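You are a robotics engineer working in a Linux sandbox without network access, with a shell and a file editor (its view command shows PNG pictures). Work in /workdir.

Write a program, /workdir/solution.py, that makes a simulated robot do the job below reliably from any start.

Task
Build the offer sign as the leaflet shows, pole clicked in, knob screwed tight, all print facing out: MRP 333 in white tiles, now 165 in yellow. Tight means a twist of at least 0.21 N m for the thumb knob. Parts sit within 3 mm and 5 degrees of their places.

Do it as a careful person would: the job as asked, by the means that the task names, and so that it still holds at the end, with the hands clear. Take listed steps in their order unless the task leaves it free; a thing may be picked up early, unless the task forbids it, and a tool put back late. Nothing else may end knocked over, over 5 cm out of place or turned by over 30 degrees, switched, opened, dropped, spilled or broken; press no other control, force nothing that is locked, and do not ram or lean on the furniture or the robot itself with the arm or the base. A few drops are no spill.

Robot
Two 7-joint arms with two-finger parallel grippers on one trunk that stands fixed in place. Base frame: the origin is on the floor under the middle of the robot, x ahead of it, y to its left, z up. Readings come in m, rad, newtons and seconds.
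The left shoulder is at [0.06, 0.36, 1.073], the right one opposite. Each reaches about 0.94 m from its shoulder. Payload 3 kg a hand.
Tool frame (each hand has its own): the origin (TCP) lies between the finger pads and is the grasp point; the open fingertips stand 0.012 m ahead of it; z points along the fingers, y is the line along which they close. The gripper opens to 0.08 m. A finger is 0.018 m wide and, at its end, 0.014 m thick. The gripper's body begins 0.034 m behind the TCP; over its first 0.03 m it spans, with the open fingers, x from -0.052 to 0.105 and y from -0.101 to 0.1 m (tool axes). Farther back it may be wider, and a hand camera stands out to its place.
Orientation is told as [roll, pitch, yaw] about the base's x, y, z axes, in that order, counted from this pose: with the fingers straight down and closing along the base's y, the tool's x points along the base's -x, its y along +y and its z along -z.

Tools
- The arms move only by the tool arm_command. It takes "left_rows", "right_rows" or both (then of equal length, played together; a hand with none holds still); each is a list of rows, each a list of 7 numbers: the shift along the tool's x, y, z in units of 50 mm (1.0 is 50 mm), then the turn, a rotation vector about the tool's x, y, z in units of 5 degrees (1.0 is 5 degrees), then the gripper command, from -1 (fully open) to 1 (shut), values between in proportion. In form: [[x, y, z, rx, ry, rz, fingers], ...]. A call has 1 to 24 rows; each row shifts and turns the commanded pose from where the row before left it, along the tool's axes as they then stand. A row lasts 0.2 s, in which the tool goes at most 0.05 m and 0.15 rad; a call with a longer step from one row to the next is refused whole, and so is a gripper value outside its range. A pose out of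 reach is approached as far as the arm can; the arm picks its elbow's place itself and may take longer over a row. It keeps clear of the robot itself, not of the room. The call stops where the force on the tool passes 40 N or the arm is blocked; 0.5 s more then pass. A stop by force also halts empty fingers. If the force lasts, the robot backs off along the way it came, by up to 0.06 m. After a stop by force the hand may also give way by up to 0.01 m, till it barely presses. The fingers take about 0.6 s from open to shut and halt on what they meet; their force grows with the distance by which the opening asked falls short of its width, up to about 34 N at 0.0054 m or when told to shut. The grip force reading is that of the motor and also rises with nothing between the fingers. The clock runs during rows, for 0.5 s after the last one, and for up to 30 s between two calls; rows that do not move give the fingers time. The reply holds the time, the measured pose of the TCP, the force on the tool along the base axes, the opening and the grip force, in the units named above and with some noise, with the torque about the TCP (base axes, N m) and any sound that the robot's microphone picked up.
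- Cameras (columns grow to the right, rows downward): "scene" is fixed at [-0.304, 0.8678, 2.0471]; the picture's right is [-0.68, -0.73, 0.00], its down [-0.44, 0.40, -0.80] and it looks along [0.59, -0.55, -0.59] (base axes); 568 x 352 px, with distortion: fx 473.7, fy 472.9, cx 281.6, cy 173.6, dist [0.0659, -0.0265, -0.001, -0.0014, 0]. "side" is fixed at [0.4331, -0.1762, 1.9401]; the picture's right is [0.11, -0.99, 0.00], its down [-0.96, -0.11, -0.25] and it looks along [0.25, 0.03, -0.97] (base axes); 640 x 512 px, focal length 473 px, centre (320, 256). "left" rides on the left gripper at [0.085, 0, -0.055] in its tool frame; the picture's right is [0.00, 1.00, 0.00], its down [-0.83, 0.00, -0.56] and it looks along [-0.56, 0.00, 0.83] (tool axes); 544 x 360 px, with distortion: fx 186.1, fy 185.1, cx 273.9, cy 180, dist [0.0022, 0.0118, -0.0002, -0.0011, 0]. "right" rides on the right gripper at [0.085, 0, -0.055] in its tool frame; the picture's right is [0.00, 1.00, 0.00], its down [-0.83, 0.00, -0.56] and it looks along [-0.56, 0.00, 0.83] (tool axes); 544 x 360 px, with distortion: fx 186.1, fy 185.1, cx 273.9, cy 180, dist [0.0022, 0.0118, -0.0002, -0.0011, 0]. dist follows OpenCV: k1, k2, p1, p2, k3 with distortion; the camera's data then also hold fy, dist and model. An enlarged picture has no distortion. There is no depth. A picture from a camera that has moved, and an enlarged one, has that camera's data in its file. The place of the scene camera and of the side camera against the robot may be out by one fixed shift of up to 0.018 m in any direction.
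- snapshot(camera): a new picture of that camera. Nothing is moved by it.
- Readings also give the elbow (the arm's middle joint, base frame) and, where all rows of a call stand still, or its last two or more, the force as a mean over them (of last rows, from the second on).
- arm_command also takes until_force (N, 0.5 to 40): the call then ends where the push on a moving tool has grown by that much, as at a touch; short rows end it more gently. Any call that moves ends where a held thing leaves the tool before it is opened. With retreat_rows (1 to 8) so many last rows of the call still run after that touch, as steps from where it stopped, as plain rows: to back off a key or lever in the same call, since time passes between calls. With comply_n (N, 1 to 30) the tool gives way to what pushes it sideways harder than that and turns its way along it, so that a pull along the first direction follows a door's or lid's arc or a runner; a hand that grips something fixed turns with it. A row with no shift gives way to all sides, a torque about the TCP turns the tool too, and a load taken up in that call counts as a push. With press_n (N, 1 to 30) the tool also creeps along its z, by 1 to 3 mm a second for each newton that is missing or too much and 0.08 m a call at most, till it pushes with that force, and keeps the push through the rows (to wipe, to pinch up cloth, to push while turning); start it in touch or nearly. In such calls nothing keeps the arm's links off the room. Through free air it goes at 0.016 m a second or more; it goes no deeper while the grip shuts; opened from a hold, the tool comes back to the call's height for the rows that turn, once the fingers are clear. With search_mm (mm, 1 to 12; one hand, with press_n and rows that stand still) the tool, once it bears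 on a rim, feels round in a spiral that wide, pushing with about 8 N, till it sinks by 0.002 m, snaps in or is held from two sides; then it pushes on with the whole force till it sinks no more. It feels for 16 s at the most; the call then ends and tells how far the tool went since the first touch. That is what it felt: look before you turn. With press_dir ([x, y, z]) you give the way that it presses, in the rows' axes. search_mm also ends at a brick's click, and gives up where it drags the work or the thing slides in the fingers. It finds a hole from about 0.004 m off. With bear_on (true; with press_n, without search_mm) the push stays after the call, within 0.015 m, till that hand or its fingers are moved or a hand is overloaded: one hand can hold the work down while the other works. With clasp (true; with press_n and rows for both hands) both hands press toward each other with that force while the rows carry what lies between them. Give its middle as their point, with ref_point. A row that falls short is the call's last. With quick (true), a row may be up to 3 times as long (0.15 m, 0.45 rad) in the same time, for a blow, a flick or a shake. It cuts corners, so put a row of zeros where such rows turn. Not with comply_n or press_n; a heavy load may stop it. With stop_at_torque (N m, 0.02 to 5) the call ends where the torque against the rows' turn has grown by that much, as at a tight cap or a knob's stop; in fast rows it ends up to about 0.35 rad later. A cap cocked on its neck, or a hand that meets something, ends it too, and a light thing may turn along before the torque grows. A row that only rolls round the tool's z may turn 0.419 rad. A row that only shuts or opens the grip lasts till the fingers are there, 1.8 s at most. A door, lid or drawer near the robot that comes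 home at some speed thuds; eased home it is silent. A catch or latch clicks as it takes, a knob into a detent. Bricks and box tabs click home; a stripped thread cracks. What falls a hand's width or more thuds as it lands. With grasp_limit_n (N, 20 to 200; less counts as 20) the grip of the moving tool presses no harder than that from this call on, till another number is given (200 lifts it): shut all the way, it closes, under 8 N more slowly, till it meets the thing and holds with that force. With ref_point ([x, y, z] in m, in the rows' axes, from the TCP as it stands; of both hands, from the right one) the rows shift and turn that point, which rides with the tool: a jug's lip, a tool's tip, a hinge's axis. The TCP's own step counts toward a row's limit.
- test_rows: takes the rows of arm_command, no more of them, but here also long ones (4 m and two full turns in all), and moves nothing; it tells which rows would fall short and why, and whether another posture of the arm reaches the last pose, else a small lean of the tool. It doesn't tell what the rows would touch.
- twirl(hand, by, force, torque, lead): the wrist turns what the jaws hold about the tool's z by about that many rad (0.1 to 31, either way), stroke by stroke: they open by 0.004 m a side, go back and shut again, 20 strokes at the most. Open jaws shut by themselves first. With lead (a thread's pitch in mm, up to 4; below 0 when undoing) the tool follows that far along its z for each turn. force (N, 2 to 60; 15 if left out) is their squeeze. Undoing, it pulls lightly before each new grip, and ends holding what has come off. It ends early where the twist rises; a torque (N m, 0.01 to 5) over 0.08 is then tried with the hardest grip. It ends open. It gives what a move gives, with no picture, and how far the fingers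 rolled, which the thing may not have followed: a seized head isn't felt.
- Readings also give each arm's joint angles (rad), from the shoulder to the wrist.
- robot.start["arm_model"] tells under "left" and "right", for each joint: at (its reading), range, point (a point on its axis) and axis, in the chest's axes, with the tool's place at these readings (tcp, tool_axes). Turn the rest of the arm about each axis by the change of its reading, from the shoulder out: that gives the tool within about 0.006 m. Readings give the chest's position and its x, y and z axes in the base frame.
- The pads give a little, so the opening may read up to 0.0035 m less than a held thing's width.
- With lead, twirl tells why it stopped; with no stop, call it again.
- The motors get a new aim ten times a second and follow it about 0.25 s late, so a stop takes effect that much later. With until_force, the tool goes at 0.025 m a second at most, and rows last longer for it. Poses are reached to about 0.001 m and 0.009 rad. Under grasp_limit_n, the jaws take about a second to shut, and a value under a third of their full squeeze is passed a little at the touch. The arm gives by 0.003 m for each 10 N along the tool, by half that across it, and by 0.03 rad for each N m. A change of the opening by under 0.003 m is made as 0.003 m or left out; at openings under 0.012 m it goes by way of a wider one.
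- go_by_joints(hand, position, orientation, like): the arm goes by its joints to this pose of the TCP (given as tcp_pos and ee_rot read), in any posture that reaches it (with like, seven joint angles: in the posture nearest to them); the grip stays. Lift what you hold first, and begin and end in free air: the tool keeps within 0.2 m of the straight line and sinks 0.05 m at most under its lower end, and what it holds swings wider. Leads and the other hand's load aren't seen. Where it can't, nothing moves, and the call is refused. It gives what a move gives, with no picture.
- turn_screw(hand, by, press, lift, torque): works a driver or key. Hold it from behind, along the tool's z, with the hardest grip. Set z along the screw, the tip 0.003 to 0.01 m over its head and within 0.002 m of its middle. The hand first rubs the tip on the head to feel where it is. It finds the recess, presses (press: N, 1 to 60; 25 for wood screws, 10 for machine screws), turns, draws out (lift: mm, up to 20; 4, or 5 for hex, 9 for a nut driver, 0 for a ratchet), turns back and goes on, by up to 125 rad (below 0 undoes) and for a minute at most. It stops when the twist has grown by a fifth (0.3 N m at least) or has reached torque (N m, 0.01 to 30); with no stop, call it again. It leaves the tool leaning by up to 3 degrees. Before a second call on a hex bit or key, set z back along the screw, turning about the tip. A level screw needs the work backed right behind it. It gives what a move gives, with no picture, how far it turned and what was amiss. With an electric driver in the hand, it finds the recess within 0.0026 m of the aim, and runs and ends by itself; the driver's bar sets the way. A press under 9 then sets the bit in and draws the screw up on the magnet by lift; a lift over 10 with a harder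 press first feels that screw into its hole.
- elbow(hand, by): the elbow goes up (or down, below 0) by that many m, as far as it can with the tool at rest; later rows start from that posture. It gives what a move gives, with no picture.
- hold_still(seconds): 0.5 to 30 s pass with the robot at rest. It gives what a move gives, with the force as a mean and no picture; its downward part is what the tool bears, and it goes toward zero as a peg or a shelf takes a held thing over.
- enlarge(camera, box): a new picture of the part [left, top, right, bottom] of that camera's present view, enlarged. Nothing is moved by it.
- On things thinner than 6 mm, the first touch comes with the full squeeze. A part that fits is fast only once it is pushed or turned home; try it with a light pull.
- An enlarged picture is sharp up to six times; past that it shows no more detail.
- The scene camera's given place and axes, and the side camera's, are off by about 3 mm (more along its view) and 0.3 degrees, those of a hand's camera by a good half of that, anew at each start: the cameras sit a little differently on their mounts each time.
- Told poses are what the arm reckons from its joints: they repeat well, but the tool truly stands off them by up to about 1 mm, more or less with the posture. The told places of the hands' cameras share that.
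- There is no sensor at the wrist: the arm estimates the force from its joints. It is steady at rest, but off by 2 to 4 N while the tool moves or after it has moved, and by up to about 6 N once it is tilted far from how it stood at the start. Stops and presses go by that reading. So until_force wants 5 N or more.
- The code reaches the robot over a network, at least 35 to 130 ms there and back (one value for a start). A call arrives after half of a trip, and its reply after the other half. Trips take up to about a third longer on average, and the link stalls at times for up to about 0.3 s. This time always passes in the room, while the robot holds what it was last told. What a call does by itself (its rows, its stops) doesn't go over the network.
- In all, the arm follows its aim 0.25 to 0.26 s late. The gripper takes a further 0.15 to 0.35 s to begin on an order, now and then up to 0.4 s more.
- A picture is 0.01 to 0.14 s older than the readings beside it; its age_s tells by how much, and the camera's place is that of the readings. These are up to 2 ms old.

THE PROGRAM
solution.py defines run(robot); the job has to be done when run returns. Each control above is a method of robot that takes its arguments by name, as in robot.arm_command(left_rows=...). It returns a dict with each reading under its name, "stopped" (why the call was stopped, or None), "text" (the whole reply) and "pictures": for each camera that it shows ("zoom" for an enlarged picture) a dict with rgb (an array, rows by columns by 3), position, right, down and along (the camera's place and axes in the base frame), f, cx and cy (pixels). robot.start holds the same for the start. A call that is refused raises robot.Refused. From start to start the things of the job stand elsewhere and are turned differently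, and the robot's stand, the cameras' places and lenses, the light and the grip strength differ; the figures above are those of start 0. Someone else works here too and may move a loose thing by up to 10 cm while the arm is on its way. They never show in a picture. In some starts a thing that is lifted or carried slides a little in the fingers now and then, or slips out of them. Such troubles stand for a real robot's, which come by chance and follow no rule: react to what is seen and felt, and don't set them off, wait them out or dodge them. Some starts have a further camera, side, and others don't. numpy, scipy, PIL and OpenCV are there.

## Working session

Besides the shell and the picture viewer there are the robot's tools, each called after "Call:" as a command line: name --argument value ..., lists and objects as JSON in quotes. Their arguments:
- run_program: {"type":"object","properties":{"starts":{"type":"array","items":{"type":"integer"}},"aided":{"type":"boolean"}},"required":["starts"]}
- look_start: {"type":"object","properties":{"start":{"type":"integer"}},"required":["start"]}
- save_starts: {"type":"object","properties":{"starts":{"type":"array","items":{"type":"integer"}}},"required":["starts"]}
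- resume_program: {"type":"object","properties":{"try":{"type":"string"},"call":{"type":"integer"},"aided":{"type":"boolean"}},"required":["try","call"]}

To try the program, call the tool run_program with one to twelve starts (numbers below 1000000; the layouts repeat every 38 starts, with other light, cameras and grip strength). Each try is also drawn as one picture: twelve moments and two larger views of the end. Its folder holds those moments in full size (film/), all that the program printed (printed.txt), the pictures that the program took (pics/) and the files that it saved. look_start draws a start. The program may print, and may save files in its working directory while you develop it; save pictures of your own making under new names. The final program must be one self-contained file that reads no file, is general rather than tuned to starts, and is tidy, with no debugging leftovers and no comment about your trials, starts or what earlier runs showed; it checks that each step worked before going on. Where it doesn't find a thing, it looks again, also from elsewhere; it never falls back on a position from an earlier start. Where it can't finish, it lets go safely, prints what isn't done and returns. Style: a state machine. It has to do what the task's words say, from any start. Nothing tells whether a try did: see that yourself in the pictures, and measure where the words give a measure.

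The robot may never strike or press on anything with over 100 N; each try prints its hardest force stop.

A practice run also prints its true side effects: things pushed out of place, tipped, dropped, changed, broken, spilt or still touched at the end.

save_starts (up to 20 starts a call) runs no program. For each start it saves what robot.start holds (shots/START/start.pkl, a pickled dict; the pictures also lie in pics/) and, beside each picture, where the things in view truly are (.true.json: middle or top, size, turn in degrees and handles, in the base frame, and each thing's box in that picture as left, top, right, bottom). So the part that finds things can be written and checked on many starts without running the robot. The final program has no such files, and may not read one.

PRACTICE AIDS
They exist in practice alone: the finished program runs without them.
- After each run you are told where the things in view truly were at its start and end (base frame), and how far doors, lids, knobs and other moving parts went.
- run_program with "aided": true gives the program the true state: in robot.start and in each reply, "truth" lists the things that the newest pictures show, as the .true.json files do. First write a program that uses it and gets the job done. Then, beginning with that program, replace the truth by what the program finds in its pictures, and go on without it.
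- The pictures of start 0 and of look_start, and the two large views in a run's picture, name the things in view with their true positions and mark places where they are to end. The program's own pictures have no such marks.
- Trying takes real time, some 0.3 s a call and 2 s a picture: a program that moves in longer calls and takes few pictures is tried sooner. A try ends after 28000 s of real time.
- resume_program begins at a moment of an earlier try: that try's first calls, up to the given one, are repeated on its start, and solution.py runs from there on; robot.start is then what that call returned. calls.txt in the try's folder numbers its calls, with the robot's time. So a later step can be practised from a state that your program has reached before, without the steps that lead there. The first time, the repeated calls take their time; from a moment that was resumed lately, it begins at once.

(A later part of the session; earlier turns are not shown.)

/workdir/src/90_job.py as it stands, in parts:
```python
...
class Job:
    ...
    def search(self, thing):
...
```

```bash
cd /workdir && grep -H " held " runs/03[1-8]_start*/log.txt | python3 -c "
import sys,re
for l in sys.stdin:
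    m=re.search(r'moved \[(.*?)\] ([\d.]+)deg',l)
    if not m: 
        print('??',l[:170].strip()); continue
    v=[float(x) for x in m.group(1).split()]
    if max(map(abs,v))>3.5 or float(m.group(2))>3.5: print(re.sub(r'\s+',' ',l)[5:190])
"; grep -c " held " runs/03[1-8]_start*/log.txt | awk -F: '{s+=$2} END {print s}'; grep -n "held" dev/trace.py
```

```text
031_start0/log.txt: o069 held white tile 1 0.78/0.84 moved [-1. 0.2 0.4] 3.6deg err [-0.7 0.1 0.8] h0 tilt0 
031_start14/log.txt: o086 held yellow tile 1 0.34/0.90 moved [ 0. -0.3 -5.5] 0.4deg err [-0.2 -1.1 1.8] h-0 tilt0 
031_start14/log.txt: o110 held white tile 1 0.37/0.81 moved [ 0.7 -0. -4.4] 1.4deg err [-0.2 -1.4 0.2] h0 tilt1 
032_start41/log.txt: o048 held yellow tile 1 0.34/0.81 moved [-0.1 -0.1 -5. ] 1.0deg err [-0.9 -0.4 0.5] h0 tilt0 
032_start41/log.txt: o065 held yellow tile 1 0.33/0.81 moved [-0.5 0.1 -5.2] 2.0deg err [-1.7 0.2 1.2] h0 tilt1 
032_start41/log.txt: o077 held white tile 1 0.73/0.77 moved [-0.3 -0.2 -2.3] 3.8deg err [-2.3 -0.2 0.9] h-0 tilt1 
?? runs/032_start43/log.txt:       left arm_command #293 ['heard: thud', 'stopped in row 10 (left hand): the held thing left the tool;'] [0.0, 1.4, 1.4] 0.0
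?? runs/032_start43/log.txt:   SETBACK the left arm was stopped: stopped in row 10 (left hand): the held thing left the tool; the commanded pose is now the measured one
032_start44/log.txt: o025 held pole 2 0.54/0.55 moved [ 1.9 4.2 -0.6] 1.3deg err [1.5 2.7 0.9] h-0 tilt0 
032_start50/log.txt: o066 held yellow tile 1 0.32/0.84 moved [-1.7 0.2 -5.1] 0.7deg err [0.2 0.6 1.7] h0 tilt0 
032_start50/log.txt: o072 held white tile 1 0.74/0.79 moved [-0.8 -0.1 -0. ] 3.7deg err [-0.8 0.7 1.7] h0 tilt1 
?? runs/032_start50/log.txt:       right arm_command #485 ['stopped in row 4 (right hand): the held thing left the tool;'] [-0.8, 0.1, 0.6] 0.0
?? runs/032_start50/log.txt:   SETBACK the right arm was stopped: stopped in row 4 (right hand): the held thing left the tool; the commanded pose is now the measured one
?? runs/032_start56/log.txt:       right arm_command #56 ['stopped in row 3 (right hand): the held thing left the tool;'] [0.5, -1.4, -2.6] 0.0
?? runs/032_start56/log.txt:   SETBACK the right arm was stopped: stopped in row 3 (right hand): the held thing left the tool; the commanded pose is now the measured one
?? runs/032_start56/log.txt:       right arm_command #80 ['stopped in row 5 (right hand): the held thing left the tool;'] [-0.3, -1.0, -2.2] 0.0
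?? runs/032_start56/log.txt:   SETBACK the right arm was stopped: stopped in row 5 (right hand): the held thing left the tool; the commanded pose is now the measured one
032_start66/log.txt: o059 held yellow tile 1 0.33/0.88 moved [-0.2 -0.3 -5.7] 0.7deg err [-0.2 -0.4 1.1] h0 tilt1 
032_start69/log.txt: o039 held knob 2 0.53/0.62 moved [ 2.2 -1.1 1.7] 6.2deg err [ 0.9 -0.5 1.5] h-75 tilt0 
?? runs/033_start0/log.txt:   SETBACK the right arm was stopped: the held thing left the tool
?? runs/033_start1/log.txt:   SETBACK the right arm was stopped: the held thing left the tool
033_start11/log.txt: o023 held pole 2 0.52/0.52 moved [-0.2 -3.7 0.3] 0.8deg err [-1. -1.4 1.1] h1 tilt0 
?? runs/033_start11/log.txt:   SETBACK the right arm was stopped: the held thing left the tool
?? runs/033_start13/log.txt:   SETBACK the right arm was stopped: the held thing left the tool
?? runs/033_start13/log.txt:      press 9 {'search_mm': 4} [ -1.   -2.2 -44. ] ["right joints allow a turn about the tool's z of: [4.538, -1.571]", 'the right tool went sinc
?? runs/033_start13/log.txt:   SETBACK the left arm was stopped: the held thing left the tool
?? runs/033_start19/log.txt:   SETBACK the right arm was stopped: the held thing left the tool
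?? runs/033_start19/log.txt:   SETBACK the left arm was stopped: the held thing left the tool
033_start19/log.txt: o059 held yellow tile 1 0.52/0.67 moved [-0.3 0.1 2.7] 7.4deg err [0.2 0.3 3.2] h-1 tilt90 
?? runs/033_start19/log.txt:   SETBACK the left arm was stopped: the held thing left the tool
033_start19/log.txt: o124 held white tile 1 0.66/0.72 moved [ 0.6 -0.2 -2.6] 9.5deg err [ 1.1 0.5 -4.2] h0 tilt89 
?? runs/033_start19/log.txt:   SETBACK the right arm was stopped: the held thing left the tool
?? runs/033_start2/log.txt:   SETBACK the right arm was stopped: the held thing left the tool
033_start2/log.txt: o045 held pole 1 0.33/0.71 moved [ 0.6 0. -3.7] 6.3deg err [-6.4 -0.9 -1. ] h93 tilt96 
?? runs/033_start2/log.txt:   SETBACK the right arm was stopped: the held thing left the tool
?? runs/033_start20/log.txt:   SETBACK the right arm was stopped: the held thing left the tool
?? runs/033_start20/log.txt:   SETBACK the right arm was stopped: the held thing left the tool
?? runs/033_start21/log.txt:   SETBACK the right arm was stopped: the held thing left the tool
?? runs/033_start21/log.txt:   SETBACK the left arm was stopped: the held thing left the tool
?? runs/033_start24/log.txt:   SETBACK the right arm was stopped: the held thing left the tool
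?? runs/033_start24/log.txt:   SETBACK the left arm was stopped: the held thing left the tool
?? runs/033_start24/log.txt:   SETBACK the right arm was stopped: the held thing left the tool
?? runs/033_start6/log.txt:   SETBACK the left arm was stopped: the held thing left the tool
?? runs/033_start7/log.txt:   SETBACK the right arm was stopped: the held thing left the tool
?? runs/033_start7/log.txt:       left arm_command #178 ['stopped in row 5 (left hand): the held thing left the tool; '] [-1.5, 0.6, 1.4] 0.0
?? runs/033_start7/log.txt:   SETBACK the left arm was stopped: the held thing left the tool
?? runs/033_start7/log.txt:       left arm_command #210 ['stopped in row 12 (left hand): the held thing left the tool;'] [-0.9, 3.3, 0.6] 0.0104
?? runs/033_start7/log.txt:   SETBACK the left arm was stopped: stopped in row 12 (left hand): the held thing left the tool; the commanded pose is now the measured one
?? runs/033_start8/log.txt:   SETBACK the right arm was stopped: the held thing left the tool
034_start88/log.txt: o050 held yellow tile 1 0.35/0.88 moved [-0.5 -0.1 -3.9] 0.9deg err [-0.6 0.2 1. ] h0 tilt1 
034_start88/log.txt: o097 held name plate 2 0.57/0.60 moved [-0. 0.7 -4.8] 0.8deg err [0.2 1.9 0.7] h1 tilt1 
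034_start88/log.txt: o104 held disc 2 0.37/0.53 moved [-0.7 1.2 -9.3] 1.2deg err [-0.3 1.5 0.6] h1 tilt0 
034_start95/log.txt: o082 held white tile 1 0.41/0.82 moved [-0.2 0.1 -4.6] 1.4deg err [0.4 1.4 1. ] h0 tilt0 
034_start96/log.txt: o029 held pole 2 0.39/0.49 moved [-1.1 -5.6 -0.4] 1.1deg err [ 0.1 -2.2 0.8] h0 tilt1 
?? runs/036_start114/log.txt:   SETBACK the right arm was stopped: the held thing left the tool
?? runs/036_start114/log.txt:   SETBACK the left arm was stopped: the held thing left the tool
?? runs/036_start114/log.txt:   SETBACK the right arm was stopped: the held thing left the tool
?? runs/036_start114/log.txt:   SETBACK the right arm was stopped: the held thing left the tool
?? runs/036_start117/log.txt:   SETBACK the right arm was stopped: the held thing left the tool
?? runs/036_start117/log.txt:   SETBACK the right arm was stopped: the held thing left the tool
?? runs/036_start117/log.txt:   SETBACK the left arm was stopped: the held thing left the tool
?? runs/036_start117/log.txt:   SETBACK the left arm was stopped: the held thing left the tool
?? runs/036_start118/log.txt:       left arm_command #79 ['stopped in row 21 (left hand): the held thing left the tool;'] [-2.6, 0.5, 4.2] 0.0
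?? runs/036_start118/log.txt:   SETBACK the right arm was stopped: the held thing left the tool
?? runs/036_start121/log.txt:   SETBACK the right arm was stopped: the held thing left the tool
?? runs/036_start123/log.txt:   SETBACK the right arm was stopped: the held thing left the tool
?? runs/036_start123/log.txt:   SETBACK the right arm was stopped: the held thing left the tool
?? runs/036_start129/log.txt:   SETBACK the right arm was stopped: the held thing left the tool
?? runs/036_start130/log.txt:       right arm_command #83 ['heard: thud', 'stopped in row 11 (right hand): the held thing left the tool'] [0.0, -0.3, -2.1] 0.0
?? runs/036_start130/log.txt:   SETBACK the right arm was stopped: stopped in row 11 (right hand): the held thing left the tool; the commanded pose is now the measured one
?? runs/036_start132/log.txt:   SETBACK the right arm was stopped: the held thing left the tool
?? runs/036_start132/log.txt:   SETBACK the left arm was stopped: the held thing left the tool
?? runs/036_start132/log.txt:   SETBACK the left arm was stopped: the held thing left the tool
?? runs/036_start132/log.txt:   SETBACK the right arm was stopped: the held thing left the tool
036_start132/log.txt: o714 held disc 2 0.42/0.59/0.61 moved [ 1.4 -1. -0.4] 5.5deg err [-0.3 -0.3 1. ] h-0 tilt5 
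?? runs/036_start136/log.txt:   SETBACK the right arm was stopped: the held thing left the tool
?? runs/036_start139/log.txt:   SETBACK the right arm was stopped: the held thing left the tool
?? runs/036_start139/log.txt:   SETBACK the left arm was stopped: the held thing left the tool
?? runs/038_start160/log.txt:      press 9 {'search_mm': 4} [  2.7  -1.5 -44.2] ["right joints allow a turn about the tool's z of: [4.712, -1.396]", 'the right tool went sin
038_start161/log.txt: o036 held frame 1 0.42/0.47/0.16 moved [-28.3 -3.6 77.5] 80.4deg err [-27.7 -0.9 77.7] h0 tilt0 
?? runs/038_start163/log.txt:       right arm_command #81 ['stopped in row 4 (right hand): the held thing left the tool;'] [-2.5, -1.2, 0.8] 0.0
?? runs/038_start163/log.txt:   SETBACK the right arm was stopped: stopped in row 4 (right hand): the held thing left the tool; the commanded pose is now the measured one
038_start163/log.txt: o063 held knob 2 0.19/0.58/0.39 moved [-0.9 0.1 -4.1] 0.4deg err [ 0.1 -0.2 0.2] h61 tilt0 
?? runs/038_start163/log.txt:       left arm_command #511 ['heard: thud', 'stopped in row 7 (left hand): the held thing left the tool; '] [1.0, 3.6, 1.3] 0.0
?? runs/038_start163/log.txt:   SETBACK the left arm was stopped: stopped in row 7 (left hand): the held thing left the tool; the commanded pose is now the measured one
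038_start163/log.txt: o115 held name plate 2 0.30/0.61/0.60 moved [-0.2 1.4 -6.4] 0.3deg err [ 0.4 0.5 -1. ] h0 tilt0 
038_start167/log.txt: o027 held frame 1 0.44/0.48/0.14 moved [-33.4 -8.4 73.2] 78.3deg err [-35.1 -8.3 73. ] h0 tilt0 
038_start169/log.txt: o041 held knob 2 0.40/0.57/0.59 moved [ 0.5 0.7 -3.9] 0.2deg err [0.4 1.1 1.3] h150 tilt0 
038_start169/log.txt: o049 held knob 2 0.56/0.58/0.43 moved [-1.5 -0.2 -2.3] 3.9deg err [-0.5 -0.3 1.9] h148 tilt5 
038_start169/log.txt: o053 held knob 2 0.22/0.65/0.55 moved [-0.4 0.7 -6.5] 2.7deg err [-0.9 0.7 0.6] h150 tilt3 
?? runs/038_start169/log.txt:       right arm_command #413 ['stopped in row 3 (right hand): the held thing left the tool;'] [0.8, 2.1, -0.9] 0.0
038_start173/log.txt: o059 held yellow tile 1 0.32/0.86/0.86 moved [ 0.4 -0.1 -5.2] 0.5deg err [ 0. -0.4 0.4] h-1 tilt0 
?? runs/038_start174/log.txt:       right arm_command #114 ['stopped in row 3 (right hand): the held thing left the tool;'] [-0.1, -1.9, -0.5] 0.0
?? runs/038_start174/log.txt:   SETBACK the right arm was stopped: stopped in row 3 (right hand): the held thing left the tool; the commanded pose is now the measured one
?? runs/038_start177/log.txt:       left arm_command #258 ['stopped in row 4 (left hand): the held thing left the tool; '] [0.0, 0.6, -1.9] 0.0291
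?? runs/038_start177/log.txt:   SETBACK the left arm was stopped: stopped in row 4 (left hand): the held thing left the tool; the commanded pose is now the measured one
570
46:        f=snap('held '+thing.name,views,[thing.body]); sc=_S['scores']
47:        log('     ',f,'held',thing.name,len(views),'%.2f/%.2f/%.2f'%(sc[0],max(sc[1:-1]),sc[-1]),'moved',(thing.middle-carry(before,thing.shape.middle))/MM,'%.1fdeg'%(angle_between(before,thing.pose)/DEG),truth_error(thing,thing.pose))
```

```bash
cd /workdir && cat src/40_vision.py
```

```text
# ---------------------------------------------------------------------------
# Vision: shapes are searched for in pictures and then fitted to their edges.
# ---------------------------------------------------------------------------

class View:
    """An undistorted picture, its camera's pose, and the (shape, pose) pairs in the way."""

    BINS = 8

    def __init__(self, rgb, camera, focal, centre, blockers=(), white=(1.0, 1.0, 1.0)):
        self.rgb, self.camera, self.focal = rgb, camera, focal
        self.centre = np.array(centre, float) - 0.5
        self.blockers, self.white = list(blockers), np.array(white, np.float32)
        self._maps = {}

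    @property
    def eye(self):
        return self.camera[:3, 3]

    def project(self, points):
        local = (points - self.eye) @ self.camera[:3, :3]
        depth = np.maximum(local[..., 2], 1e-3)
        return self.centre + self.focal * local[..., :2] / depth[..., None], depth

    def inside(self, pixels, border=3):
        height, width = self.rgb.shape[:2]
        return ((pixels > border) & (pixels < (width - 1 - border, height - 1 - border))).all(axis=-1)

    def sees(self, points, blockers=(), border=3):
        seen = self.inside(self.project(points)[0], border)
        for shape, pose in [*blockers, *self.blockers]:
            if seen.any():
                seen[seen] = ~shape.hides(pose, self.eye, points[seen])
        return seen

    def edge_normals(self, points, tangents):
        """Unit normals of edges in the picture, and how little the edges are foreshortened."""
        pixels, depth = self.project(points)
        along = (self.project(points + 1e-4 * tangents)[0] - pixels) * (depth / self.focal / 1e-4)[..., None]
        return unit(along[..., ::-1] * (1, -1)), np.minimum(np.linalg.norm(along, axis=-1), 1.0)

    def cells(self, points):
        """The row and column in which each point shows, and whether it is in the picture."""
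        pixels = np.rint(self.project(points)[0])
        inside = self.inside(pixels, 0)
        pixels = np.where(inside[..., None], pixels, 0).astype(int)
        return pixels[..., 1], pixels[..., 0], inside

    def edge_support(self, points, normals, tolerance):
        """How well an edge with this normal shows near each point, and whether the point is in the picture."""
        bins = np.round(np.arctan2(normals[..., 1], normals[..., 0]) / math.pi * self.BINS).astype(int) % self.BINS
        row, column, inside = self.cells(points)
        return self.edge_map(min(tolerance, 12))[bins, row, column] * inside, inside

    def without(self, bodies):
        """The view with the known things' edges and the scenery taken out, and the depths at which they show."""
        height, width = self.rgb.shape[:2]
        grid = np.dstack(np.meshgrid(np.arange(1.5, width + 1, 4), np.arange(1.5, height + 1, 4)))
        ends = carry(self.camera, np.insert((grid.reshape(-1, 2) - self.centre) / self.focal, 2, 1.0, axis=1))
        covers = {shape: 0.0 for shape, _ in [*bodies, *self.blockers]}
        for shape, pose in [*bodies, *self.blockers]:
            covers[shape] = np.maximum(covers[shape], shape.cover(pose, self.eye, ends))
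        scenery = (covers[STATION] > 0) & (ends[:, 2] + covers[STATION] * (self.eye[2] - ends[:, 2]) > TABLE_TOP + 2 * MM)
        depths, mask = (np.kron(table.reshape(grid.shape[:2]), np.ones((4, 4)))[:height, :width].astype(np.float32)
                        for table in (1 - np.max(list(covers.values()), axis=0), ~scenery))
        view = View(np.uint8(self.rgb * mask[..., None]), self.camera, self.focal, self.centre + 0.5, self.blockers, self.white)
        for shape, pose in bodies:
            points, tangents = shape.outline(pose, self.eye)
            seen = self.sees(points, bodies)
            (starts, spans), (stops, _) = (self.project((points + way * MM * tangents)[seen]) for way in (-2.5, 2.5))
            for start, stop, span in zip(starts.astype(int).tolist(), stops.astype(int).tolist(), spans):
                cv2.line(mask, start, stop, 0.0, int(min(3 + 2 * MM * self.focal / span, 15)))
        view.gradients, view.depths = [part * mask[..., None] for part in self.gradients], depths
        return view

    @staticmethod
    def sample(image, pixels):
        flat = np.clip(pixels, -9, 9999).astype(np.float32).reshape(-1, pixels.shape[-2], 2)
        values = cv2.remap(image, flat, None, cv2.INTER_LINEAR, borderValue=0)
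        return values.reshape(pixels.shape[:-1] + image.shape[2:])

    @cached_property
    def gradients(self):
        """Gradients of the colour planes along x and y, in units of the picture's grain."""
        smooth = cv2.GaussianBlur(np.sqrt(self.rgb.astype(np.float32) + 4), (0, 0), 0.9)
        pair = [cv2.Scharr(smooth, -1, 1, 0), cv2.Scharr(smooth, -1, 0, 1)]
        grain = max(float(np.percentile(np.linalg.norm(pair[0], axis=2), 40)), 0.3)
        return [part / grain for part in pair]

    def edge_map(self, tolerance):
        """For each edge direction: how well an edge within so many pixels shows."""
        tolerance = max(1, int(round(tolerance)))
        if tolerance not in self._maps:
            grad_x, grad_y = self.gradients
            angles = np.arange(self.BINS) * math.pi / self.BINS
            across = [np.linalg.norm(grad_x * math.cos(a) + grad_y * math.sin(a), axis=2) for a in angles]
            disc = cv2.getStructuringElement(cv2.MORPH_ELLIPSE, (tolerance // 2 * 2 + 1,) * 2)
            layers = []
            for index, angle in enumerate(angles):
                layer = np.maximum(across[index] - across[index - self.BINS // 2], 0)
                layer = cv2.filter2D(layer, -1, streak(angle + math.pi / 2, 4))
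                layer = cv2.dilate(layer ** 2 / (layer ** 2 + 4), disc)
                layers.append(cv2.GaussianBlur(layer, (0, 0), 0.4 * tolerance + 0.3))
            layers = np.array(layers)
            self._maps[tolerance] = layers - 0.8 * layers.mean(axis=0)
        return self._maps[tolerance]

    def colour_map(self, colour):
        if colour not in self._maps:
            self._maps[colour] = colour_likeness(cv2.GaussianBlur(self.rgb, (0, 0), 1.3) / self.white, colour)
        return self._maps[colour]

    def edge_offsets(self, pixels, normals, reach):
        """Edges found across each model point: their offsets in pixels and their strengths."""
        steps = np.arange(-reach - 1, reach + 2)
        tangents = normals[:, ::-1] * (1, -1)
        spots = pixels[:, None] + steps[None, :, None] * normals[:, None]
        grad_x, grad_y = (sum(self.sample(part, spots + k * tangents[:, None]) for k in (-3, -1.5, 0, 1.5, 3)) / 5
                          for part in self.gradients)
        across = np.linalg.norm(grad_x * normals[:, :1, None] + grad_y * normals[:, 1:, None], axis=2)
        along = np.linalg.norm(grad_x * tangents[:, :1, None] + grad_y * tangents[:, 1:, None], axis=2)
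        before, here, after = across[:, :-2], across[:, 1:-1], across[:, 2:]
        peaks = (here > before) & (here >= after) & (here > 1.5) & (here > 2 * along[:, 1:-1])
        offsets = steps[1:-1] + 0.5 * (after - before) / np.maximum(2 * here - before - after, 1e-6)
        return np.where(peaks, offsets, 0.0), np.where(peaks, (here - 1) / (here + 2.5), 0.0)


def streak(angle, half):
    """A filter that averages along a direction."""
    x, y = np.meshgrid(*[np.arange(-half, half + 1.0)] * 2)
    along, across = x * math.cos(angle) + y * math.sin(angle), y * math.cos(angle) - x * math.sin(angle)
    kernel = np.exp(-across ** 2 / 0.6 - along ** 2 / half ** 2)
    return (kernel / kernel.sum()).astype(np.float32)


def ramp(values, low, high):
    return np.clip((values - low) / (high - low), 0, 1).astype(np.float32)


def colour_likeness(image, colour):
    """From 0 to 1: how much each pixel has one of the parts' colours."""
    red, green, blue = np.moveaxis(np.log(image.astype(np.float32) + 6), -1, 0)
    light = (red + green + blue) / 3
    plain = ramp(np.maximum(abs(red - green), abs(blue - green)), 0.30, 0.18)
    if colour == "yellow":
        return ramp(np.minimum(red, green) - blue, 0.35, 0.6) * ramp(red - green, 0.45, 0.3) * ramp(red, 4.0, 4.4)
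    if colour == "red":
        return ramp(red - np.maximum(green, blue), 0.3, 0.55)
    if colour == "purple":
        return ramp(blue - green, 0.28, 0.45) * ramp(red - green, 0.02, 0.12)
    if colour == "green":
        return ramp(green - red, 0.14, 0.24) * ramp(blue - green, 0.13, 0.06) * ramp(blue - green, -0.25, -0.15)
    if colour == "light":
        return plain * ramp(light, 4.35, 4.6)
    if colour == "hole":
        return ramp(light, 3.4, 3.1)
    return ramp(light, 4.3, 4.05) * ramp(blue - red, 0.22, 0.12) * ramp(green - red, 0.16, 0.1)


Match = namedtuple("Match", "pose score")
CELL = 0.08
NO_SHIFT = np.zeros((1, 3))


def search(shape, guesses, views, span, step, others=(), keep=4):
    """Tries each guess at all level shifts up to span; gives the best distinct matches."""
    ticks = np.arange(-round(span / step), round(span / step) + 1) * step
    shifts = np.array([(x, y, 0.0) for x, y in product(ticks, ticks)])
    some = thinned(np.arange(len(shape.points)), 300)
    matches = []
    for guess in guesses:
        blockers = [(shape, guess), *others]
        sums, weight = np.zeros(len(shifts)), 0.0
        for view in views:
            pixel, depth = view.project(carry(guess, shape.middle))
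            if view.inside(pixel, -0.5 * view.focal * shape.size / depth):
                points, tangents = shape.outline(guess, view.eye, some)
                chosen = thinned(np.flatnonzero(view.sees(points, blockers, -99)), 120)
                normals, weights = view.edge_normals(points[chosen], tangents[chosen])
                support, inside = view.edge_support(points[chosen] + shifts[:, None], normals, step * view.focal / depth)
                sums += support @ weights
                weight += inside @ weights
        scores = sums / np.maximum(weight, 25) * (0.2 + 0.8 * colour_share(shape, guess, views, others, shifts))
        scores *= exposure(shape, guess, views, others, shifts)
        matches.append(Match(nudged(guess, shifts[np.argmax(scores)]), float(scores.max())))
    distinct = []
    for match in sorted(matches, key=lambda m: -m.score):
        if len(distinct) < keep and all(
                distance(match.pose, m.pose) > 3 * step or angle_between(match.pose, m.pose) > 25 * DEG for m in distinct):
            distinct.append(match)
    return distinct


def colour_share(shape, pose, views, others=(), shifts=NO_SHIFT):
    """For each shift of the pose: the share of the shape's skin that shows in its colours."""
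    sums, counts = np.ones((2, len(shifts)))
    for view, (colour, skin) in product(views, shape.skin.items()):
        if colour == "hole" and abs(unit(view.eye - pose[:3, 3]) @ pose[:3, 2]) < 0.6:
            continue
        skin = carry(pose, skin[thinned(np.arange(len(skin)), 80)])
        row, column, inside = view.cells(skin[view.sees(skin, [(shape, pose), *others], -99)] + shifts[:, None])
        sums += (view.colour_map(colour)[row, column] * inside).sum(axis=1)
        counts += inside.sum(axis=1)
    return sums / counts


def exposure(shape, pose, views, others, shifts=NO_SHIFT):
    """For each shift of the pose: 1, or less where the shape would be hidden for the most part."""
    points = carry(pose, shape.points[thinned(np.arange(len(shape.points)), 9)]) + shifts[:, None]
    seen = np.any([view.sees(points.reshape(-1, 3), others) for view in views], axis=0)
    return np.minimum(seen.reshape(len(shifts), -1).mean(axis=1) / 0.6, 1.0)


def rests_freely(shape, pose, others):
    """Whether a shape at this pose is neither sunk into a larger thing nor afloat."""
    gap = clearance([(shape, pose)], [body for body in others if body[0].size > shape.size], 3 * MM)
    return gap > -2.5 * MM and (gap < 3 * MM or carry(pose, shape.corners)[:, 2].min() < TABLE_TOP + MM)


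def find(shape, rests, spots, views, others=(), levels=(TABLE_TOP,)):
    """Looks for a shape round the spots, in each of its ways to rest and on each level."""
    step = min(shape.size / 6, 12 * MM)
    cube = np.array(list(product(*[np.linspace(-CELL / 2, CELL / 2, 9)] * 2, (-shape.size / 4, 0, shape.size / 4))))
    guesses = []
    for spot in spots:
        place = shift(*spot, np.mean(levels))
        cloud = carry(place @ rests[0], shape.middle) + cube
        if not shape.skin or any(
                view.sample(view.colour_map(colour), view.project(cloud)[0])[view.sees(cloud, others)].sum() > 1
                for view, colour in product(views, shape.skin)):
            guesses += [place @ rest for rest in rests]
    best = Match(None, 0.0)
    for rough in search(shape, guesses, views, CELL / 2, step, others, keep=4):
        for level in levels:
            turns = [nudged(rough.pose, (0, 0, level - np.mean(levels)), (0, 0, angle * DEG)) for angle in range(-9, 10, 3)]
            pose = search(shape, turns, views, 2 * step, step / 4, others, keep=1)[0].pose
            if rests_freely(shape, pose, others):
                pose, score = fit(shape, pose, views, freedoms(move=(4, 4, 0), rotation=(0, 0, 2)), others, tries=4)
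                best = max(best, Match(pose, score * exposure(shape, pose, views, others)[0]), key=lambda m: m.score)
    return best


def thinned(indices, most):
    return indices if len(indices) <= most else indices[np.linspace(0, len(indices) - 1, most).astype(int)]


class EdgeSet:
    """The edges that pictures show near a shape at a pose, and how a small move would meet them."""

    def __init__(self, shape, pose, views, reach, others=(), pivot=None):
        self.pivot = carry(pose, shape.middle) if pivot is None else pivot
        rows = [self._gather(shape, pose, view, reach, others) for view in views]
        rows = [row for row in rows if row]
        self.count = sum(len(row[0]) for row in rows)
        if rows:
            self.rates, self.offsets, self.strengths, self.weights, self.pixel = (
                np.concatenate(column) for column in zip(*rows))

    def _gather(self, shape, pose, view, reach, others):
        points, tangents = shape.outline(pose, view.eye)
        seen = view.sees(points, [(shape, pose), *others])
        if not seen.any():
            return None
        points, tangents = points[seen], tangents[seen]
        pixels, depth = view.project(points)
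        normals, weights = view.edge_normals(points, tangents)
        pixel = depth / view.focal
        rates = np.stack([np.sum((view.project(points + 1e-5 * axis)[0] - pixels) * normals, axis=1)
                          for axis in np.eye(3)], axis=1) * pixel[:, None] / 1e-5
        offsets, strengths = view.edge_offsets(pixels, normals, int(np.clip(reach / np.median(pixel), 3, 45)))
        strongest = np.argsort(-strengths, axis=1)[:, :7]
        offsets, strengths = (np.take_along_axis(table, strongest, axis=1) for table in (offsets, strengths))
        rates = np.hstack([rates, np.cross(points - self.pivot, rates)])
        return rates, offsets * pixel[:, None], strengths, weights, pixel

    def likeness(self, moves, blur):
        """For each move and model point, how near and strong its edges are."""
        misses = self.offsets[None] - (moves @ self.rates.T)[:, :, None]
        spread = blur ** 2 + (0.6 * self.pixel[:, None]) ** 2
        return self.strengths * np.exp(-misses ** 2 / (2 * spread)), misses

    def score(self, moves, blur):
        return self.likeness(moves, blur)[0].max(axis=2) @ self.weights / self.weights.sum()

    def settle(self, move, freedom, blurs, drift):
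        """Least squares on the nearest edges.  A move is freedom @ (numbers of about 1)."""
        for blur in blurs:
            likeness, misses = (table[0] for table in self.likeness((freedom @ move)[None], blur))
            best = likeness.argmax(axis=1)[:, None]
            miss = np.take_along_axis(misses, best, axis=1)[:, 0]
            weight = np.take_along_axis(likeness, best, axis=1)[:, 0] * self.weights
            weight = weight / (4 * (max(blur / 2, 0.25 * MM) ** 2 + (0.6 * self.pixel) ** 2))
            rates = self.rates @ freedom
            normal = rates.T @ (rates * weight[:, None]) + np.eye(len(move))
            move = move + np.linalg.solve(normal, rates.T @ (weight * miss) - move - drift)
        return move


def freedoms(axes=np.eye(4), move=(0, 0, 0), rotation=(0, 0, 0)):
    """The moves that a fit may make: so many mm along, and degrees about, the given axes."""
    table = np.zeros((6, 6))
    table[:3, :3] = axes[:3, :3] * np.array(move) * MM
    table[3:, 3:] = axes[:3, :3] * np.array(rotation) * DEG
    return table[:, np.abs(table).sum(axis=0) > 0]


def fit(shape, pose, views, freedom, others=(), pivot=None, tries=10):
    """Fits a pose to the pictures' edges.  The score tells how well the edges and colours show."""
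    pivot = shape.middle if pivot is None else invert(pose)[:3] @ np.append(pivot, 1)
    reach = np.abs(freedom[:3]).sum(axis=1).max() + shape.size * np.abs(freedom[3:]).sum(axis=1).max()
    drift = np.zeros(freedom.shape[1])
    for stage, reach in enumerate((float(np.clip(reach, 2 * MM, 12 * MM)), 2 * MM, 1.2 * MM)):
        edges = EdgeSet(shape, pose, views, reach, others, carry(pose, pivot))
        if edges.count < 8:
            return Match(pose, 0.0)
        if stage == 0:
            starts = np.random.default_rng(0).uniform(-1, 1, (300, len(drift)))
            starts[0] = 0
            ranking = np.concatenate([edges.score(chunk @ freedom.T, reach / 6) for chunk in np.split(starts, 6)])
            blurs = np.geomspace(max(reach / 5, 0.6 * MM), 0.3 * MM, 7)
            moves = np.array([edges.settle(starts[index], freedom, blurs, drift)
                              for index in (0, *np.argsort(-ranking)[:tries])])
            steps = moves @ freedom.T
            shifts = steps[:, :3] + np.cross(steps[:, 3:], carry(pose, shape.middle) - edges.pivot)
            scores = edges.score(steps, 0.35 * MM) * (0.7 + 0.3 * colour_share(shape, pose, views, others, shifts))
            move = moves[np.argmax(scores - 0.004 * (moves ** 2).sum(axis=1))]
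        else:
            move = edges.settle(0 * drift, freedom, np.array([0.7, 0.5, 0.4, 0.3]) * MM, drift)
        drift += move
        step = freedom @ move
        pose = shift(*(edges.pivot + step[:3])) @ turn(step[3:]) @ shift(*-edges.pivot) @ pose
    colour = colour_share(shape, pose, views, others)[0]
    return Match(pose, float(edges.score(step[None], 0.45 * MM)[0] * (0.5 + 0.5 * colour)))
```

```bash
cd /workdir && sed -n 20,140p dev/trace.py | cut -c1-260
```

```text
    extra=[l for l in r.get('text','').split('\n') if l.startswith(('heard','stopped','fingers rolled'))]
    _S['text']=[l for l in r.get('text','').split('\n') if not l.startswith(('left_','right_','time','chest'))]
    if 'left_joint angles' in r: _S['q']={h:r[h+'_joint angles'] for h in('left','right')}
    extra=[l.replace('the force on the tool changed by as much as was asked','touch')[:60] for l in extra]
    if extra: log('      ',self.side,control,'#%d'%_S['calls'],extra,r.get(self.side+'_wrist_force'),r.get(self.side+'_finger_gap'))
    return r
Arm.call=call
def truth_error(thing,pose):
    key={'foot':'sign foot','pole':'sign pole','frame':'sign frame','knob':'thumb knob','disc':'offer disc','tile rack':'tile holder','parts holder':'sign parts holder'}.get(thing.name,thing.name).split()
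    m=carry(pose,thing.shape.middle); c=[t for t in _S['truth'] if all(k in t['name'] for k in key) and 'centre' in t]
    if not c: return ''
    t=min(c,key=lambda t:np.linalg.norm(m-t['centre'])); return ' err %s h%.0f tilt%s'%((m-t['centre'])/MM,wrapped(heading_of(pose)-(t.get('yaw',0)+90)*DEG)/DEG,t.get('tilt'))
_fit=fit
def fit(*a,**k):
    _S['fit']=_fit(*a,**k); _S.setdefault('scores',[]).append(_S['fit'].score); return _S['fit']
_measure=Eyes.measure
def measure(self,thing,views,freedom):
    before=thing.pose; ok=_measure(self,thing,views,freedom); m=_S['fit']
    f=snap(thing.name,views,[(thing.shape,m.pose)])
    log('     ',f,'fit',thing.name,'%.2f'%m.score,'moved',(carry(m.pose,thing.shape.middle)-carry(before,thing.shape.middle))/MM,'%.1fdeg'%(angle_between(before,m.pose)/DEG),truth_error(thing,m.pose),'' if ok else 'FAILED'); return ok
Eyes.measure=measure
_observe_load=Eyes.observe_load
def observe_load(self,arm,views):
    thing=self.world.load_of(arm); before=thing.pose; _S['scores']=[]
    try: _observe_load(self,arm,views)
    finally:
        f=snap('held '+thing.name,views,[thing.body]); sc=_S['scores']
        log('     ',f,'held',thing.name,len(views),'%.2f/%.2f/%.2f'%(sc[0],max(sc[1:-1]),sc[-1]),'moved',(thing.middle-carry(before,thing.shape.middle))/MM,'%.1fdeg'%(angle_between(before,thing.pose)/DEG),truth_error(thing,thing.pose))
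_stud=Eyes.centre_on_stud
def centre_on_stud(self,views):
    before=self.world.frame.pose; _stud(self,views); m=_S['fit']
    log('     ',snap('stud',views,[(STUD,m.pose)]),'stud %.2f'%m.score,(m.pose-before@invert(at(FRAME_ON_POLE)))[:3,3]/MM)
Eyes.centre_on_stud=centre_on_stud
_side=Eyes.side_view
def side_view(self,holder,seat):
    v=_side(self,holder,seat); a=self.world.other(holder)
    if v is None: log('      NO SIDE VIEW %.2f'%_S['fit'].score); return v
    f=snap('side '+seat.base.name,[v],[seat.base.body]); d=seat.mouth-v.eye
    log('     ',f,'side %.2f'%_S['fit'].score,'bias',(v.eye-a.camera()[:3,3])/MM,'span %.0f slant %.0f yaw %.0f'%(np.linalg.norm(d)/MM,math.degrees(math.acos(-unit(d)[2])),math.degrees(math.atan2(d[1],d[0])))); return v
Eyes.side_view=side_view
Eyes.observe_load=observe_load
_press=Arm.press
def press(self,force,**k):
    z=self.pose[:3,3].copy(); _press(self,force,**k); log('      press',force,k,(self.pose[:3,3]-z)/MM,_S['text'])
Arm.press=press
_go=Arm.go
def go(self,*goals,**k):
    try: _go(self,*goals,**k)
    except Setback:
        g=goals[-1]; log('      go failed',self.side,g[:3,3]/MM,'miss',(self.pose[:3,3]-g[:3,3])/MM,'%.1fdeg'%(angle_between(self.pose,g)/DEG),'spare %.0f twist %.0f swing'%(self.spare_reach(g)/MM,self.twist(g)/DEG),swing_of(g)/DEG,'q',np.round(_S['q'][self.si
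Arm.go=go
_find=Eyes.find
def find_(self,thing,spots,views):
    t0=_time.time(); m=_find(self,thing,spots,views)
    if thing.shape in(KNOB,*CARDS,POLE):
        _S['nf']=_S.get('nf',0)+1; w=self.world
        _pickle.dump({'name':thing.name,'spots':spots,'views':[(v.rgb,v.camera,v.focal,v.centre+.5,v.white,v.blockers[0][1]) for v in views],'others':[(t.name,t.pose) for t in w.things if t.known and t not in w.family(thing)],'truth':_S['truth']},open('find%02
    if m.pose is None: log('      find',thing.name,'nothing'); return m
    f=snap('find '+thing.name,views[-2:],[(self.world.whole(thing),m.pose)])
    log('     ',f,'find',thing.name,'%.2f'%m.score,ps(m.pose),truth_error(thing,m.pose),'%.0fs'%(_time.time()-t0)); return m
Eyes.find=find_
_look_for=Eyes.look_for
def look_for(self,thing,*a):
    ok=_look_for(self,thing,*a)
    if ok or _S['fit'].score>.25: log('      look_for',thing.name,ok,'%.2f'%_S['fit'].score,truth_error(thing,_S['fit'].pose))
    return ok
Eyes.look_for=look_for
def _traced(name):
    inner=getattr(Job,name)
    def outer(self,*a):
        note=''
        if name=='approach':
            m=self.move; z=(m.part.pose@m.grip.pose)[:3,2]; note='%s %s %s lean %.0f cost %.2f -> %s'%(m.arm.side,m.part.name,m.part.digit or '',math.degrees(math.acos(min(1,-z[2]))),m.cost,m.seat.base.name if m.seat else 'FISH')+(' MAKESHIFT at %s y%s z%s w%.
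        if name=='search': note=a[0].name
        if name=='drag': note=self.pull/MM
        if name not in('choose','secure','plan_move'): log('#%d %.0fs/%.0fs'%(_S['calls'],_S['time'],_time.time()-_S['t0']),name,note)
        if name=='choose':
            _S['saves']=_S.get('saves',{}); _S['saves'][_S['calls']]=1; save(self,'state%04d.pkl'%_S['calls'])
        try: r=inner(self,*a)
        except Setback as e: log('   SETBACK',e,'height %.1f'%(self.height()/MM) if name=='insert' else ''); raise
        except Exception: log('   CRASH',__import__('traceback').format_exc()); raise
        if name=='grasp': log('      gap %.1f'%(self.move.arm.gap/MM))
        if name in('insert','start_knob'): log('      height %.1f'%(self.height()/MM),self.move.arm.force)
        if name=='read_tiles': log('      ',[t.digit for t in self.world.tiles])
        if name=='verify': p=self.world.occupant(self.step.seat); a,b,c=p.seat.misfit(p.offset); log('      misfit %.1f %.1f %.1f'%(a/MM,b/MM,c/DEG))
        return r
    outer.__name__=name; setattr(Job,name,outer)
for _n in 'calibrate choose survey search read_tiles plan_pull plan_move approach grasp drag carry align insert start_knob click release lay_down secure tighten press_home verify inspect recover give_up finish'.split():
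    if hasattr(Job,_n): _traced(_n)
_tumble=tumble
def tumble(shape,poses,views,others,chance):
    t0=_time.time(); ms=_tumble(shape,poses,views,others,chance); thing=_S['sought']; w=_S['world']; _S['nt']=_S.get('nt',0)+1
    _pickle.dump({'name':thing.name,'digit':thing.digit,'far':len(poses)>20000,'target':_S['target'],'first':poses[0],'views':[(v.rgb,v.camera,v.focal,v.centre+.5,v.white,v.blockers[0][1]) for v in views],'others':[(t.name,t.pose) for t in w.things if t.known 
    if not ms: log('      tumble nothing'); return ms
    f=snap('tumble '+thing.name,views,[(shape,ms[0].pose)])
    log('     ',f,'tum%02d'%_S['nt'],'far' if len(poses)>20000 else 'close',len(views),' '.join('%.2f'%m.score for m in ms[:4]),'at',carry(ms[0].pose,shape.middle)/MM,'y',ms[0].pose[:3,1],'z',ms[0].pose[:3,2],truth_error(thing,ms[0].pose),'%.0fs'%(_time.time()
_examine=Eyes.examine
def examine(self,part,pose):
    _S.update(sought=part,world=self.world,target=carry(pose,part.shape.middle)); return _examine(self,part,pose)
Eyes.examine=examine
_look_round=Eyes.look_round
def look_round(self,part,target):
    _S.update(sought=part,world=self.world,target=target); ok=_look_round(self,part,target)
    log('      look_round',ok,'%.2f'%_S['fit'].score,truth_error(part,part.pose) if ok else ''); return ok
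Eyes.look_round=look_round
_replan=Job.replan
def replan(self):
    r=_replan(self); log('      replan',r,self.move.seat and self.move.seat.base.name,'cost %.2f'%self.move.cost); return r
Job.replan=replan
def save(job,f):
    w=job.world; seats=[s.seat for s in job.steps]
    if any(w.load_of(a) for a in job.arms): return
    code=lambda s:None if s is None else seats.index(s) if s in seats else (w.things.index(s.base),s.offsets[0],s.entry/MM,s.tip/MM)
    _pickle.dump({'things':[dict(vars(t),shape=None,base=w.things.index(t.base) if t.base else None,seat=code(t.seat)) for t in w.things],
      'arms':[{k:v for k,v in vars(a).items() if k not in('robot','grip')} for a in job.arms],'job':{k:getattr(job,k) for k in('foot_placed','knob_sought','drags')}},open(f,'wb'))
def restore(job,f):
    d=_pickle.load(open(f,'rb')); w=job.world; seats=[s.seat for s in job.steps]
    for t,v in zip(w.things,d['things']):
        s=v['seat']; vars(t).update(v,shape=t.shape,base=None if v['base'] is None else w.things[v['base']],seat=None if s is None else seats[s] if isinstance(s,int) else Seat(w.things[s[0]],t.shape,*s[1:]))
    for a,v in zip(job.arms,d['arms']): vars(a).update(v)
    vars(job).update(d['job']); return job
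```

```bash
cd /workdir && for s in 160 169; do echo == $s; awk '/approach .* knob/{p=1} /approach .* yellow/{p=0} p' runs/038_start$s/log.txt | cut -c1-170 | grep -v "way \[" | head -75; done
```

```text
== 160
#104 180s/526s approach right knob  lean 10 cost 1.11 -> frame
      o028 fit knob 0.78 moved [0.3 1.1 0.2] 0.0deg  err [-0.6  0.4 -0. ] h42 tilt0 
      o029 fit knob 0.73 moved [0.3 0.1 0.1] 0.0deg  err [-0.3  0.5  0.1] h42 tilt0 
#111 192s/535s grasp 
      gap 27.0
#119 200s/541s carry 
#123 208s/557s align 
      o030 fit frame 0.56 moved [ 2.1  1.6 -0.2] 0.5deg  err [-0.9  1.2 -0.3] h-0 tilt1 
      o031 side 0.53 bias [ 0.2  0.5 -0.6] span 274 slant 72 yaw -68
      o032 stud 0.51 [ 0.3 -0.4 -0.3]
      o033 held knob 2 0.62/0.62/0.52 moved [-0.3  0.1 -0.8] 0.2deg  err [-0.5  1.3 -0.1] h42 tilt0
#132 218s/574s start_knob 
       right arm_command #133 ['stopped in row 4 (right hand): touch; the commanded pose now'] [1.0, 0.0, -2.2] 0.027
       right arm_command #138 ['stopped in row 4 (right hand): touch; the commanded pose now'] [-2.3, -0.9, -0.8] 0.0266
       right arm_command #141 ['stopped in row 4 (right hand): touch; the commanded pose now'] [2.2, -2.1, -1.7] 0.027
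       right arm_command #148 ['stopped in row 3 (right hand): touch; the commanded pose now'] [4.4, 2.5, -0.5] 0.0266
       right arm_command #151 ['stopped in row 4 (right hand): touch; the commanded pose now'] [2.2, -3.6, -1.0] 0.0262
       right arm_command #154 ['stopped in row 4 (right hand): touch; the commanded pose now'] [4.8, -2.3, -1.2] 0.0262
       right arm_command #161 ['stopped in row 4 (right hand): touch; the commanded pose now'] [3.5, -1.1, -0.8] 0.0262
   SETBACK the knob did not catch on the stud 
#162 253s/621s recover 
      replan True frame cost 0.06
#164 256s/624s carry 
#166 263s/635s align 
      o034 fit frame 0.49 moved [0.6 0.3 0.6] 1.1deg  err [-0.3  0.8  0.5] h-0 tilt1 
      o035 side 0.53 bias [-0.2  0.6 -0.6] span 273 slant 60 yaw -83
      o036 stud 0.59 [ 0.3 -0.  -0.7]
      o037 held knob 2 0.68/0.68/0.58 moved [-0.3 -0.6 -3. ] 0.3deg  err [-0.9  1.   0.4] h31 tilt1
#176 273s/652s start_knob 
       right arm_command #191 ['stopped in row 4 (right hand): touch; the commanded pose now'] [3.1, -1.0, 0.4] 0.0262
       right arm_command #194 ['stopped in row 4 (right hand): touch; the commanded pose now'] [3.2, -0.2, 0.2] 0.0262
       right arm_command #201 ['stopped in row 4 (right hand): touch; the commanded pose now'] [1.4, -1.1, -1.5] 0.0262
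       right arm_command #208 ['stopped in row 4 (right hand): touch; the commanded pose now'] [2.9, -1.9, 0.6] 0.0262
       right arm_command #215 ['stopped in row 4 (right hand): touch; the commanded pose now'] [1.8, -2.1, -0.1] 0.0262
       right arm_command #222 ['stopped in row 4 (right hand): touch; the commanded pose now'] [6.7, 1.9, -1.0] 0.0262
   SETBACK the knob did not catch on the stud 
#223 322s/721s recover 
      replan True frame cost 0.06
#226 326s/725s carry 
#228 333s/735s align 
      o038 fit frame 0.66 moved [ 2.2 -0.6  0.3] 0.7deg  err [-0.1 -0.1  0.2] h0 tilt1 
      o039 side 0.60 bias [ 0.6 -0.   0.1] span 277 slant 84 yaw -47
      o040 stud 0.62 [ 0.7  0.5 -1.1]
      o041 held knob 2 0.60/0.64/0.50 moved [-0.4 -0.7 -0.1] 0.3deg  err [-0.5  0.3 -0.1] h31 tilt0
#238 344s/751s start_knob 
       right arm_command #251 ['stopped in row 4 (right hand): touch; the commanded pose now'] [2.6, -0.8, -0.1] 0.0262
       right arm_command #258 ['stopped in row 5 (right hand): touch; the commanded pose now'] [3.5, -1.0, -0.4] 0.0262
       right arm_command #265 ['stopped in row 4 (right hand): touch; the commanded pose now'] [4.8, -1.1, -1.7] 0.0262
       right arm_command #272 ['stopped in row 4 (right hand): touch; the commanded pose now'] [3.5, -2.6, 0.6] 0.0262
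       right arm_command #279 ['stopped in row 4 (right hand): touch; the commanded pose now'] [0.6, -0.3, 0.5] 0.0262
       right arm_command #286 ['stopped in row 4 (right hand): touch; the commanded pose now'] [2.0, 0.2, -0.8] 0.0262
       right arm_command #287 ['stopped in row 5 (right hand): touch; the commanded pose now'] [0.9, 0.7, -2.1] 0.0262
      height 7.8 [ 0.9  0.7 -2.1]
#287 394s/815s release 
#289 397s/817s tighten 
      o042 fit frame 0.53 moved [ 1.6 -1.  -0.1] 1.2deg  err [-0.8  0.4  0.1] h0 tilt1 
      o043 fit knob 0.81 moved [0.2 0.1 3.1] 0.0deg  err [-0.5  0.9 -0.1] h30 tilt0 
       right twirl #301 ['fingers rolled: 18.326'] [1.7, -1.2, 0.0] 0.0418
       right twirl #302 ['fingers rolled: 15.708'] [1.5, -1.5, -1.6] 0.0418
       right twirl #303 ['fingers rolled: 4.084', 'stopped: the twist at the wrist rose to the torque asked for'] [1.6, -1.7, -2.0] 0.0418
       right twirl #304 ['fingers rolled: 0.017', 'stopped: the twist at the wrist rose to the torque asked for'] [-0.3, -1.0, -2.0] 0.0414
       right twirl #305 ['fingers rolled: 0.017', 'stopped: the twist at the wrist rose to the torque asked for'] [0.8, -0.2, -1.3] 0.0414
#307 605s/1069s verify 
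      o044 fit frame 0.76 moved [-1.2  0.5  0.4] 0.6deg  err [-1.1  0.9 -0.6] h0 tilt0 
      o045 fit knob 0.74 moved [0.3 0.2 0.4] 0.4deg  err [-1.   1.   0.3] h71 tilt0 
      misfit 0.4 0.4 0.4
== 169
#135 225s/569s approach right knob  lean 20 cost 1.22 -> frame
      o032 fit knob 0.79 moved [-0.   1.   0.5] 0.0deg  err [-0.2  0.8  0.6] h160 tilt0 
      o033 fit knob 0.75 moved [-0.1 -0.3  0.1] 0.0deg  err [-0.2  0.6  0.7] h160 tilt0 
#143 238s/578s grasp 
      gap 27.2
#151 246s/585s carry 
#156 256s/599s align 
      o034 fit frame 0.57 moved [2.4 1.5 0.3] 0.8deg  err [0.4 0.8 1.1] h1 tilt1 
      o035 side 0.58 bias [-0.4  0.2  0.9] span 273 slant 59 yaw -82
      o036 stud 0.51 [ 0.4  0.2 -0.2]
      o037 held knob 2 0.68/0.68/0.63 moved [-0.5 -1.  -0.4] 0.1deg  err [-0.  -0.3  0.5] h159 tilt0
#166 266s/613s start_knob 
       right arm_command #172 ['stopped in row 4 (right hand): touch; the commanded pose now'] [2.6, 2.9, 2.9] 0.0265
       right arm_command #179 ['stopped in row 4 (right hand): touch; the commanded pose now'] [-2.3, -1.1, 1.8] 0.0265
       right arm_command #186 ['stopped in row 4 (right hand): touch; the commanded pose now'] [0.5, 1.5, 0.3] 0.0265
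       right arm_command #193 ['stopped in row 4 (right hand): touch; the commanded pose now'] [3.7, 4.3, -0.7] 0.0265
       right arm_command #200 ['stopped in row 3 (right hand): touch; the commanded pose now'] [2.5, -0.8, -0.7] 0.0265
       right arm_command #207 ['stopped in row 4 (right hand): touch; the commanded pose now'] [0.1, 1.0, 2.2] 0.0265
       right arm_command #214 ['stopped in row 4 (right hand): touch; the commanded pose now'] [1.1, 0.7, 0.2] 0.0265
   SETBACK the knob did not catch on the stud 
#215 316s/684s recover 
      replan True frame cost 0.12
#218 319s/688s carry 
#220 327s/702s align 
      o038 fit frame 0.59 moved [ 1.4 -0.3  0.4] 0.9deg  err [-0.5  0.4  1.1] h0 tilt1 
      o039 side 0.59 bias [0.1 0.5 1.3] span 275 slant 83 yaw -47
      o040 stud 0.56 [ 0.5  0.4 -0.3]
      o041 held knob 2 0.40/0.57/0.59 moved [ 0.5  0.7 -3.9] 0.2deg  err [0.4 1.1 1.3] h150 tilt0
#230 338s/718s start_knob 
       right arm_command #240 ['stopped in row 4 (right hand): touch; the commanded pose now'] [0.0, 2.8, 1.4] 0.0265
       right arm_command #247 ['stopped in row 4 (right hand): touch; the commanded pose now'] [1.0, -0.1, 2.9] 0.0265
       right arm_command #260 ['stopped in row 4 (right hand): touch; the commanded pose now'] [-2.4, -1.3, -0.8] 0.0265
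       right arm_command #267 ['stopped in row 4 (right hand): touch; the commanded pose now'] [1.4, 2.0, 1.5] 0.0265
       right arm_command #274 ['stopped in row 4 (right hand): touch; the commanded pose now'] [2.2, 5.7, 1.4] 0.0265
   SETBACK the knob did not catch on the stud 
#275 385s/782s recover 
      replan True frame cost 0.12
#278 388s/786s carry 
#280 395s/796s align 
      o042 fit frame 0.58 moved [ 1.4 -0.4  0.1] 0.8deg  err [-0.3  0.6  0.8] h-0 tilt1 
      o043 side 0.35 bias [0.1 0.3 1. ] span 273 slant 83 yaw -61
      o044 stud 0.56 [ 0.4  0.2 -0.1]
      o045 held knob 2 0.56/0.56/0.48 moved [-0.2 -0.1 -1.3] 0.5deg  err [0.2 0.8 0.7] h150 tilt1
#290 406s/812s start_knob 
       right arm_command #296 ['stopped in row 4 (right hand): touch; the commanded pose now'] [1.6, 0.4, 3.1] 0.0265
       right arm_command #303 ['stopped in row 4 (right hand): touch; the commanded pose now'] [-0.8, 4.1, 0.4] 0.0265
       right arm_command #306 ['stopped in row 4 (right hand): touch; the commanded pose now'] [2.7, 1.4, -0.3] 0.0265
       right arm_command #309 ['stopped in row 4 (right hand): touch; the commanded pose now'] [-1.4, 0.8, 1.2] 0.0265
       right arm_command #316 ['stopped in row 3 (right hand): touch; the commanded pose now'] [-0.6, -0.9, -1.0] 0.0265
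       right arm_command #320 ['stopped in row 4 (right hand): touch; the commanded pose now'] [1.6, 1.7, 1.9] 0.0265
       right arm_command #327 ['stopped in row 4 (right hand): touch; the commanded pose now'] [1.9, 2.0, 1.2] 0.0265
   SETBACK the knob did not catch on the stud 
#328 447s/866s recover 
      replan True frame cost 0.13
#331 450s/871s carry 
#333 457s/882s align 
      o046 fit frame 0.62 moved [ 0.8 -0.1  0.7] 0.8deg  err [0.3 0.3 1.4] h-0 tilt1 
      o047 side 0.32 bias [-0.5 -0.1  1.8] span 272 slant 83 yaw -63
      o048 stud 0.48 [0.1 0.2 0.2]
      o049 held knob 2 0.56/0.58/0.43 moved [-1.5 -0.2 -2.3] 3.9deg  err [-0.5 -0.3  1.9] h148 tilt5
#343 468s/898s start_knob 
       right arm_command #354 ['stopped in row 4 (right hand): touch; the commanded pose now'] [-1.9, 2.3, 0.2] 0.0262
       right arm_command #361 ['stopped in row 4 (right hand): touch; the commanded pose now'] [0.7, -0.2, 2.1] 0.0262
       right arm_command #368 ['stopped in row 5 (right hand): touch; the commanded pose now'] [2.9, 3.9, 1.9] 0.0262
       right arm_command #375 ['stopped in row 4 (right hand): touch; the commanded pose now'] [-1.3, -2.1, 1.3] 0.0258
       right arm_command #379 ['stopped in row 3 (right hand): touch; the commanded pose now'] [0.0, 1.5, 1.5] 0.0258
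       right arm_command #386 ['stopped in row 4 (right hand): touch; the commanded pose now'] [3.1, 4.4, 0.3] 0.0258
   SETBACK the knob did not catch on the stud 
#387 514s/958s recover 
      replan True frame cost 0.39
#389 517s/960s carry 
#391 525s/971s align 
      o050 fit frame 0.47 moved [ 2.3  0.3 -0.1] 1.3deg  err [-0.1  1.6  0.6] h-0 tilt1 
      o051 side 0.47 bias [-0.6  0.2  0.2] span 273 slant 60 yaw -65
      o052 stud 0.50 [ 0.3 -0.5  0.5]
```

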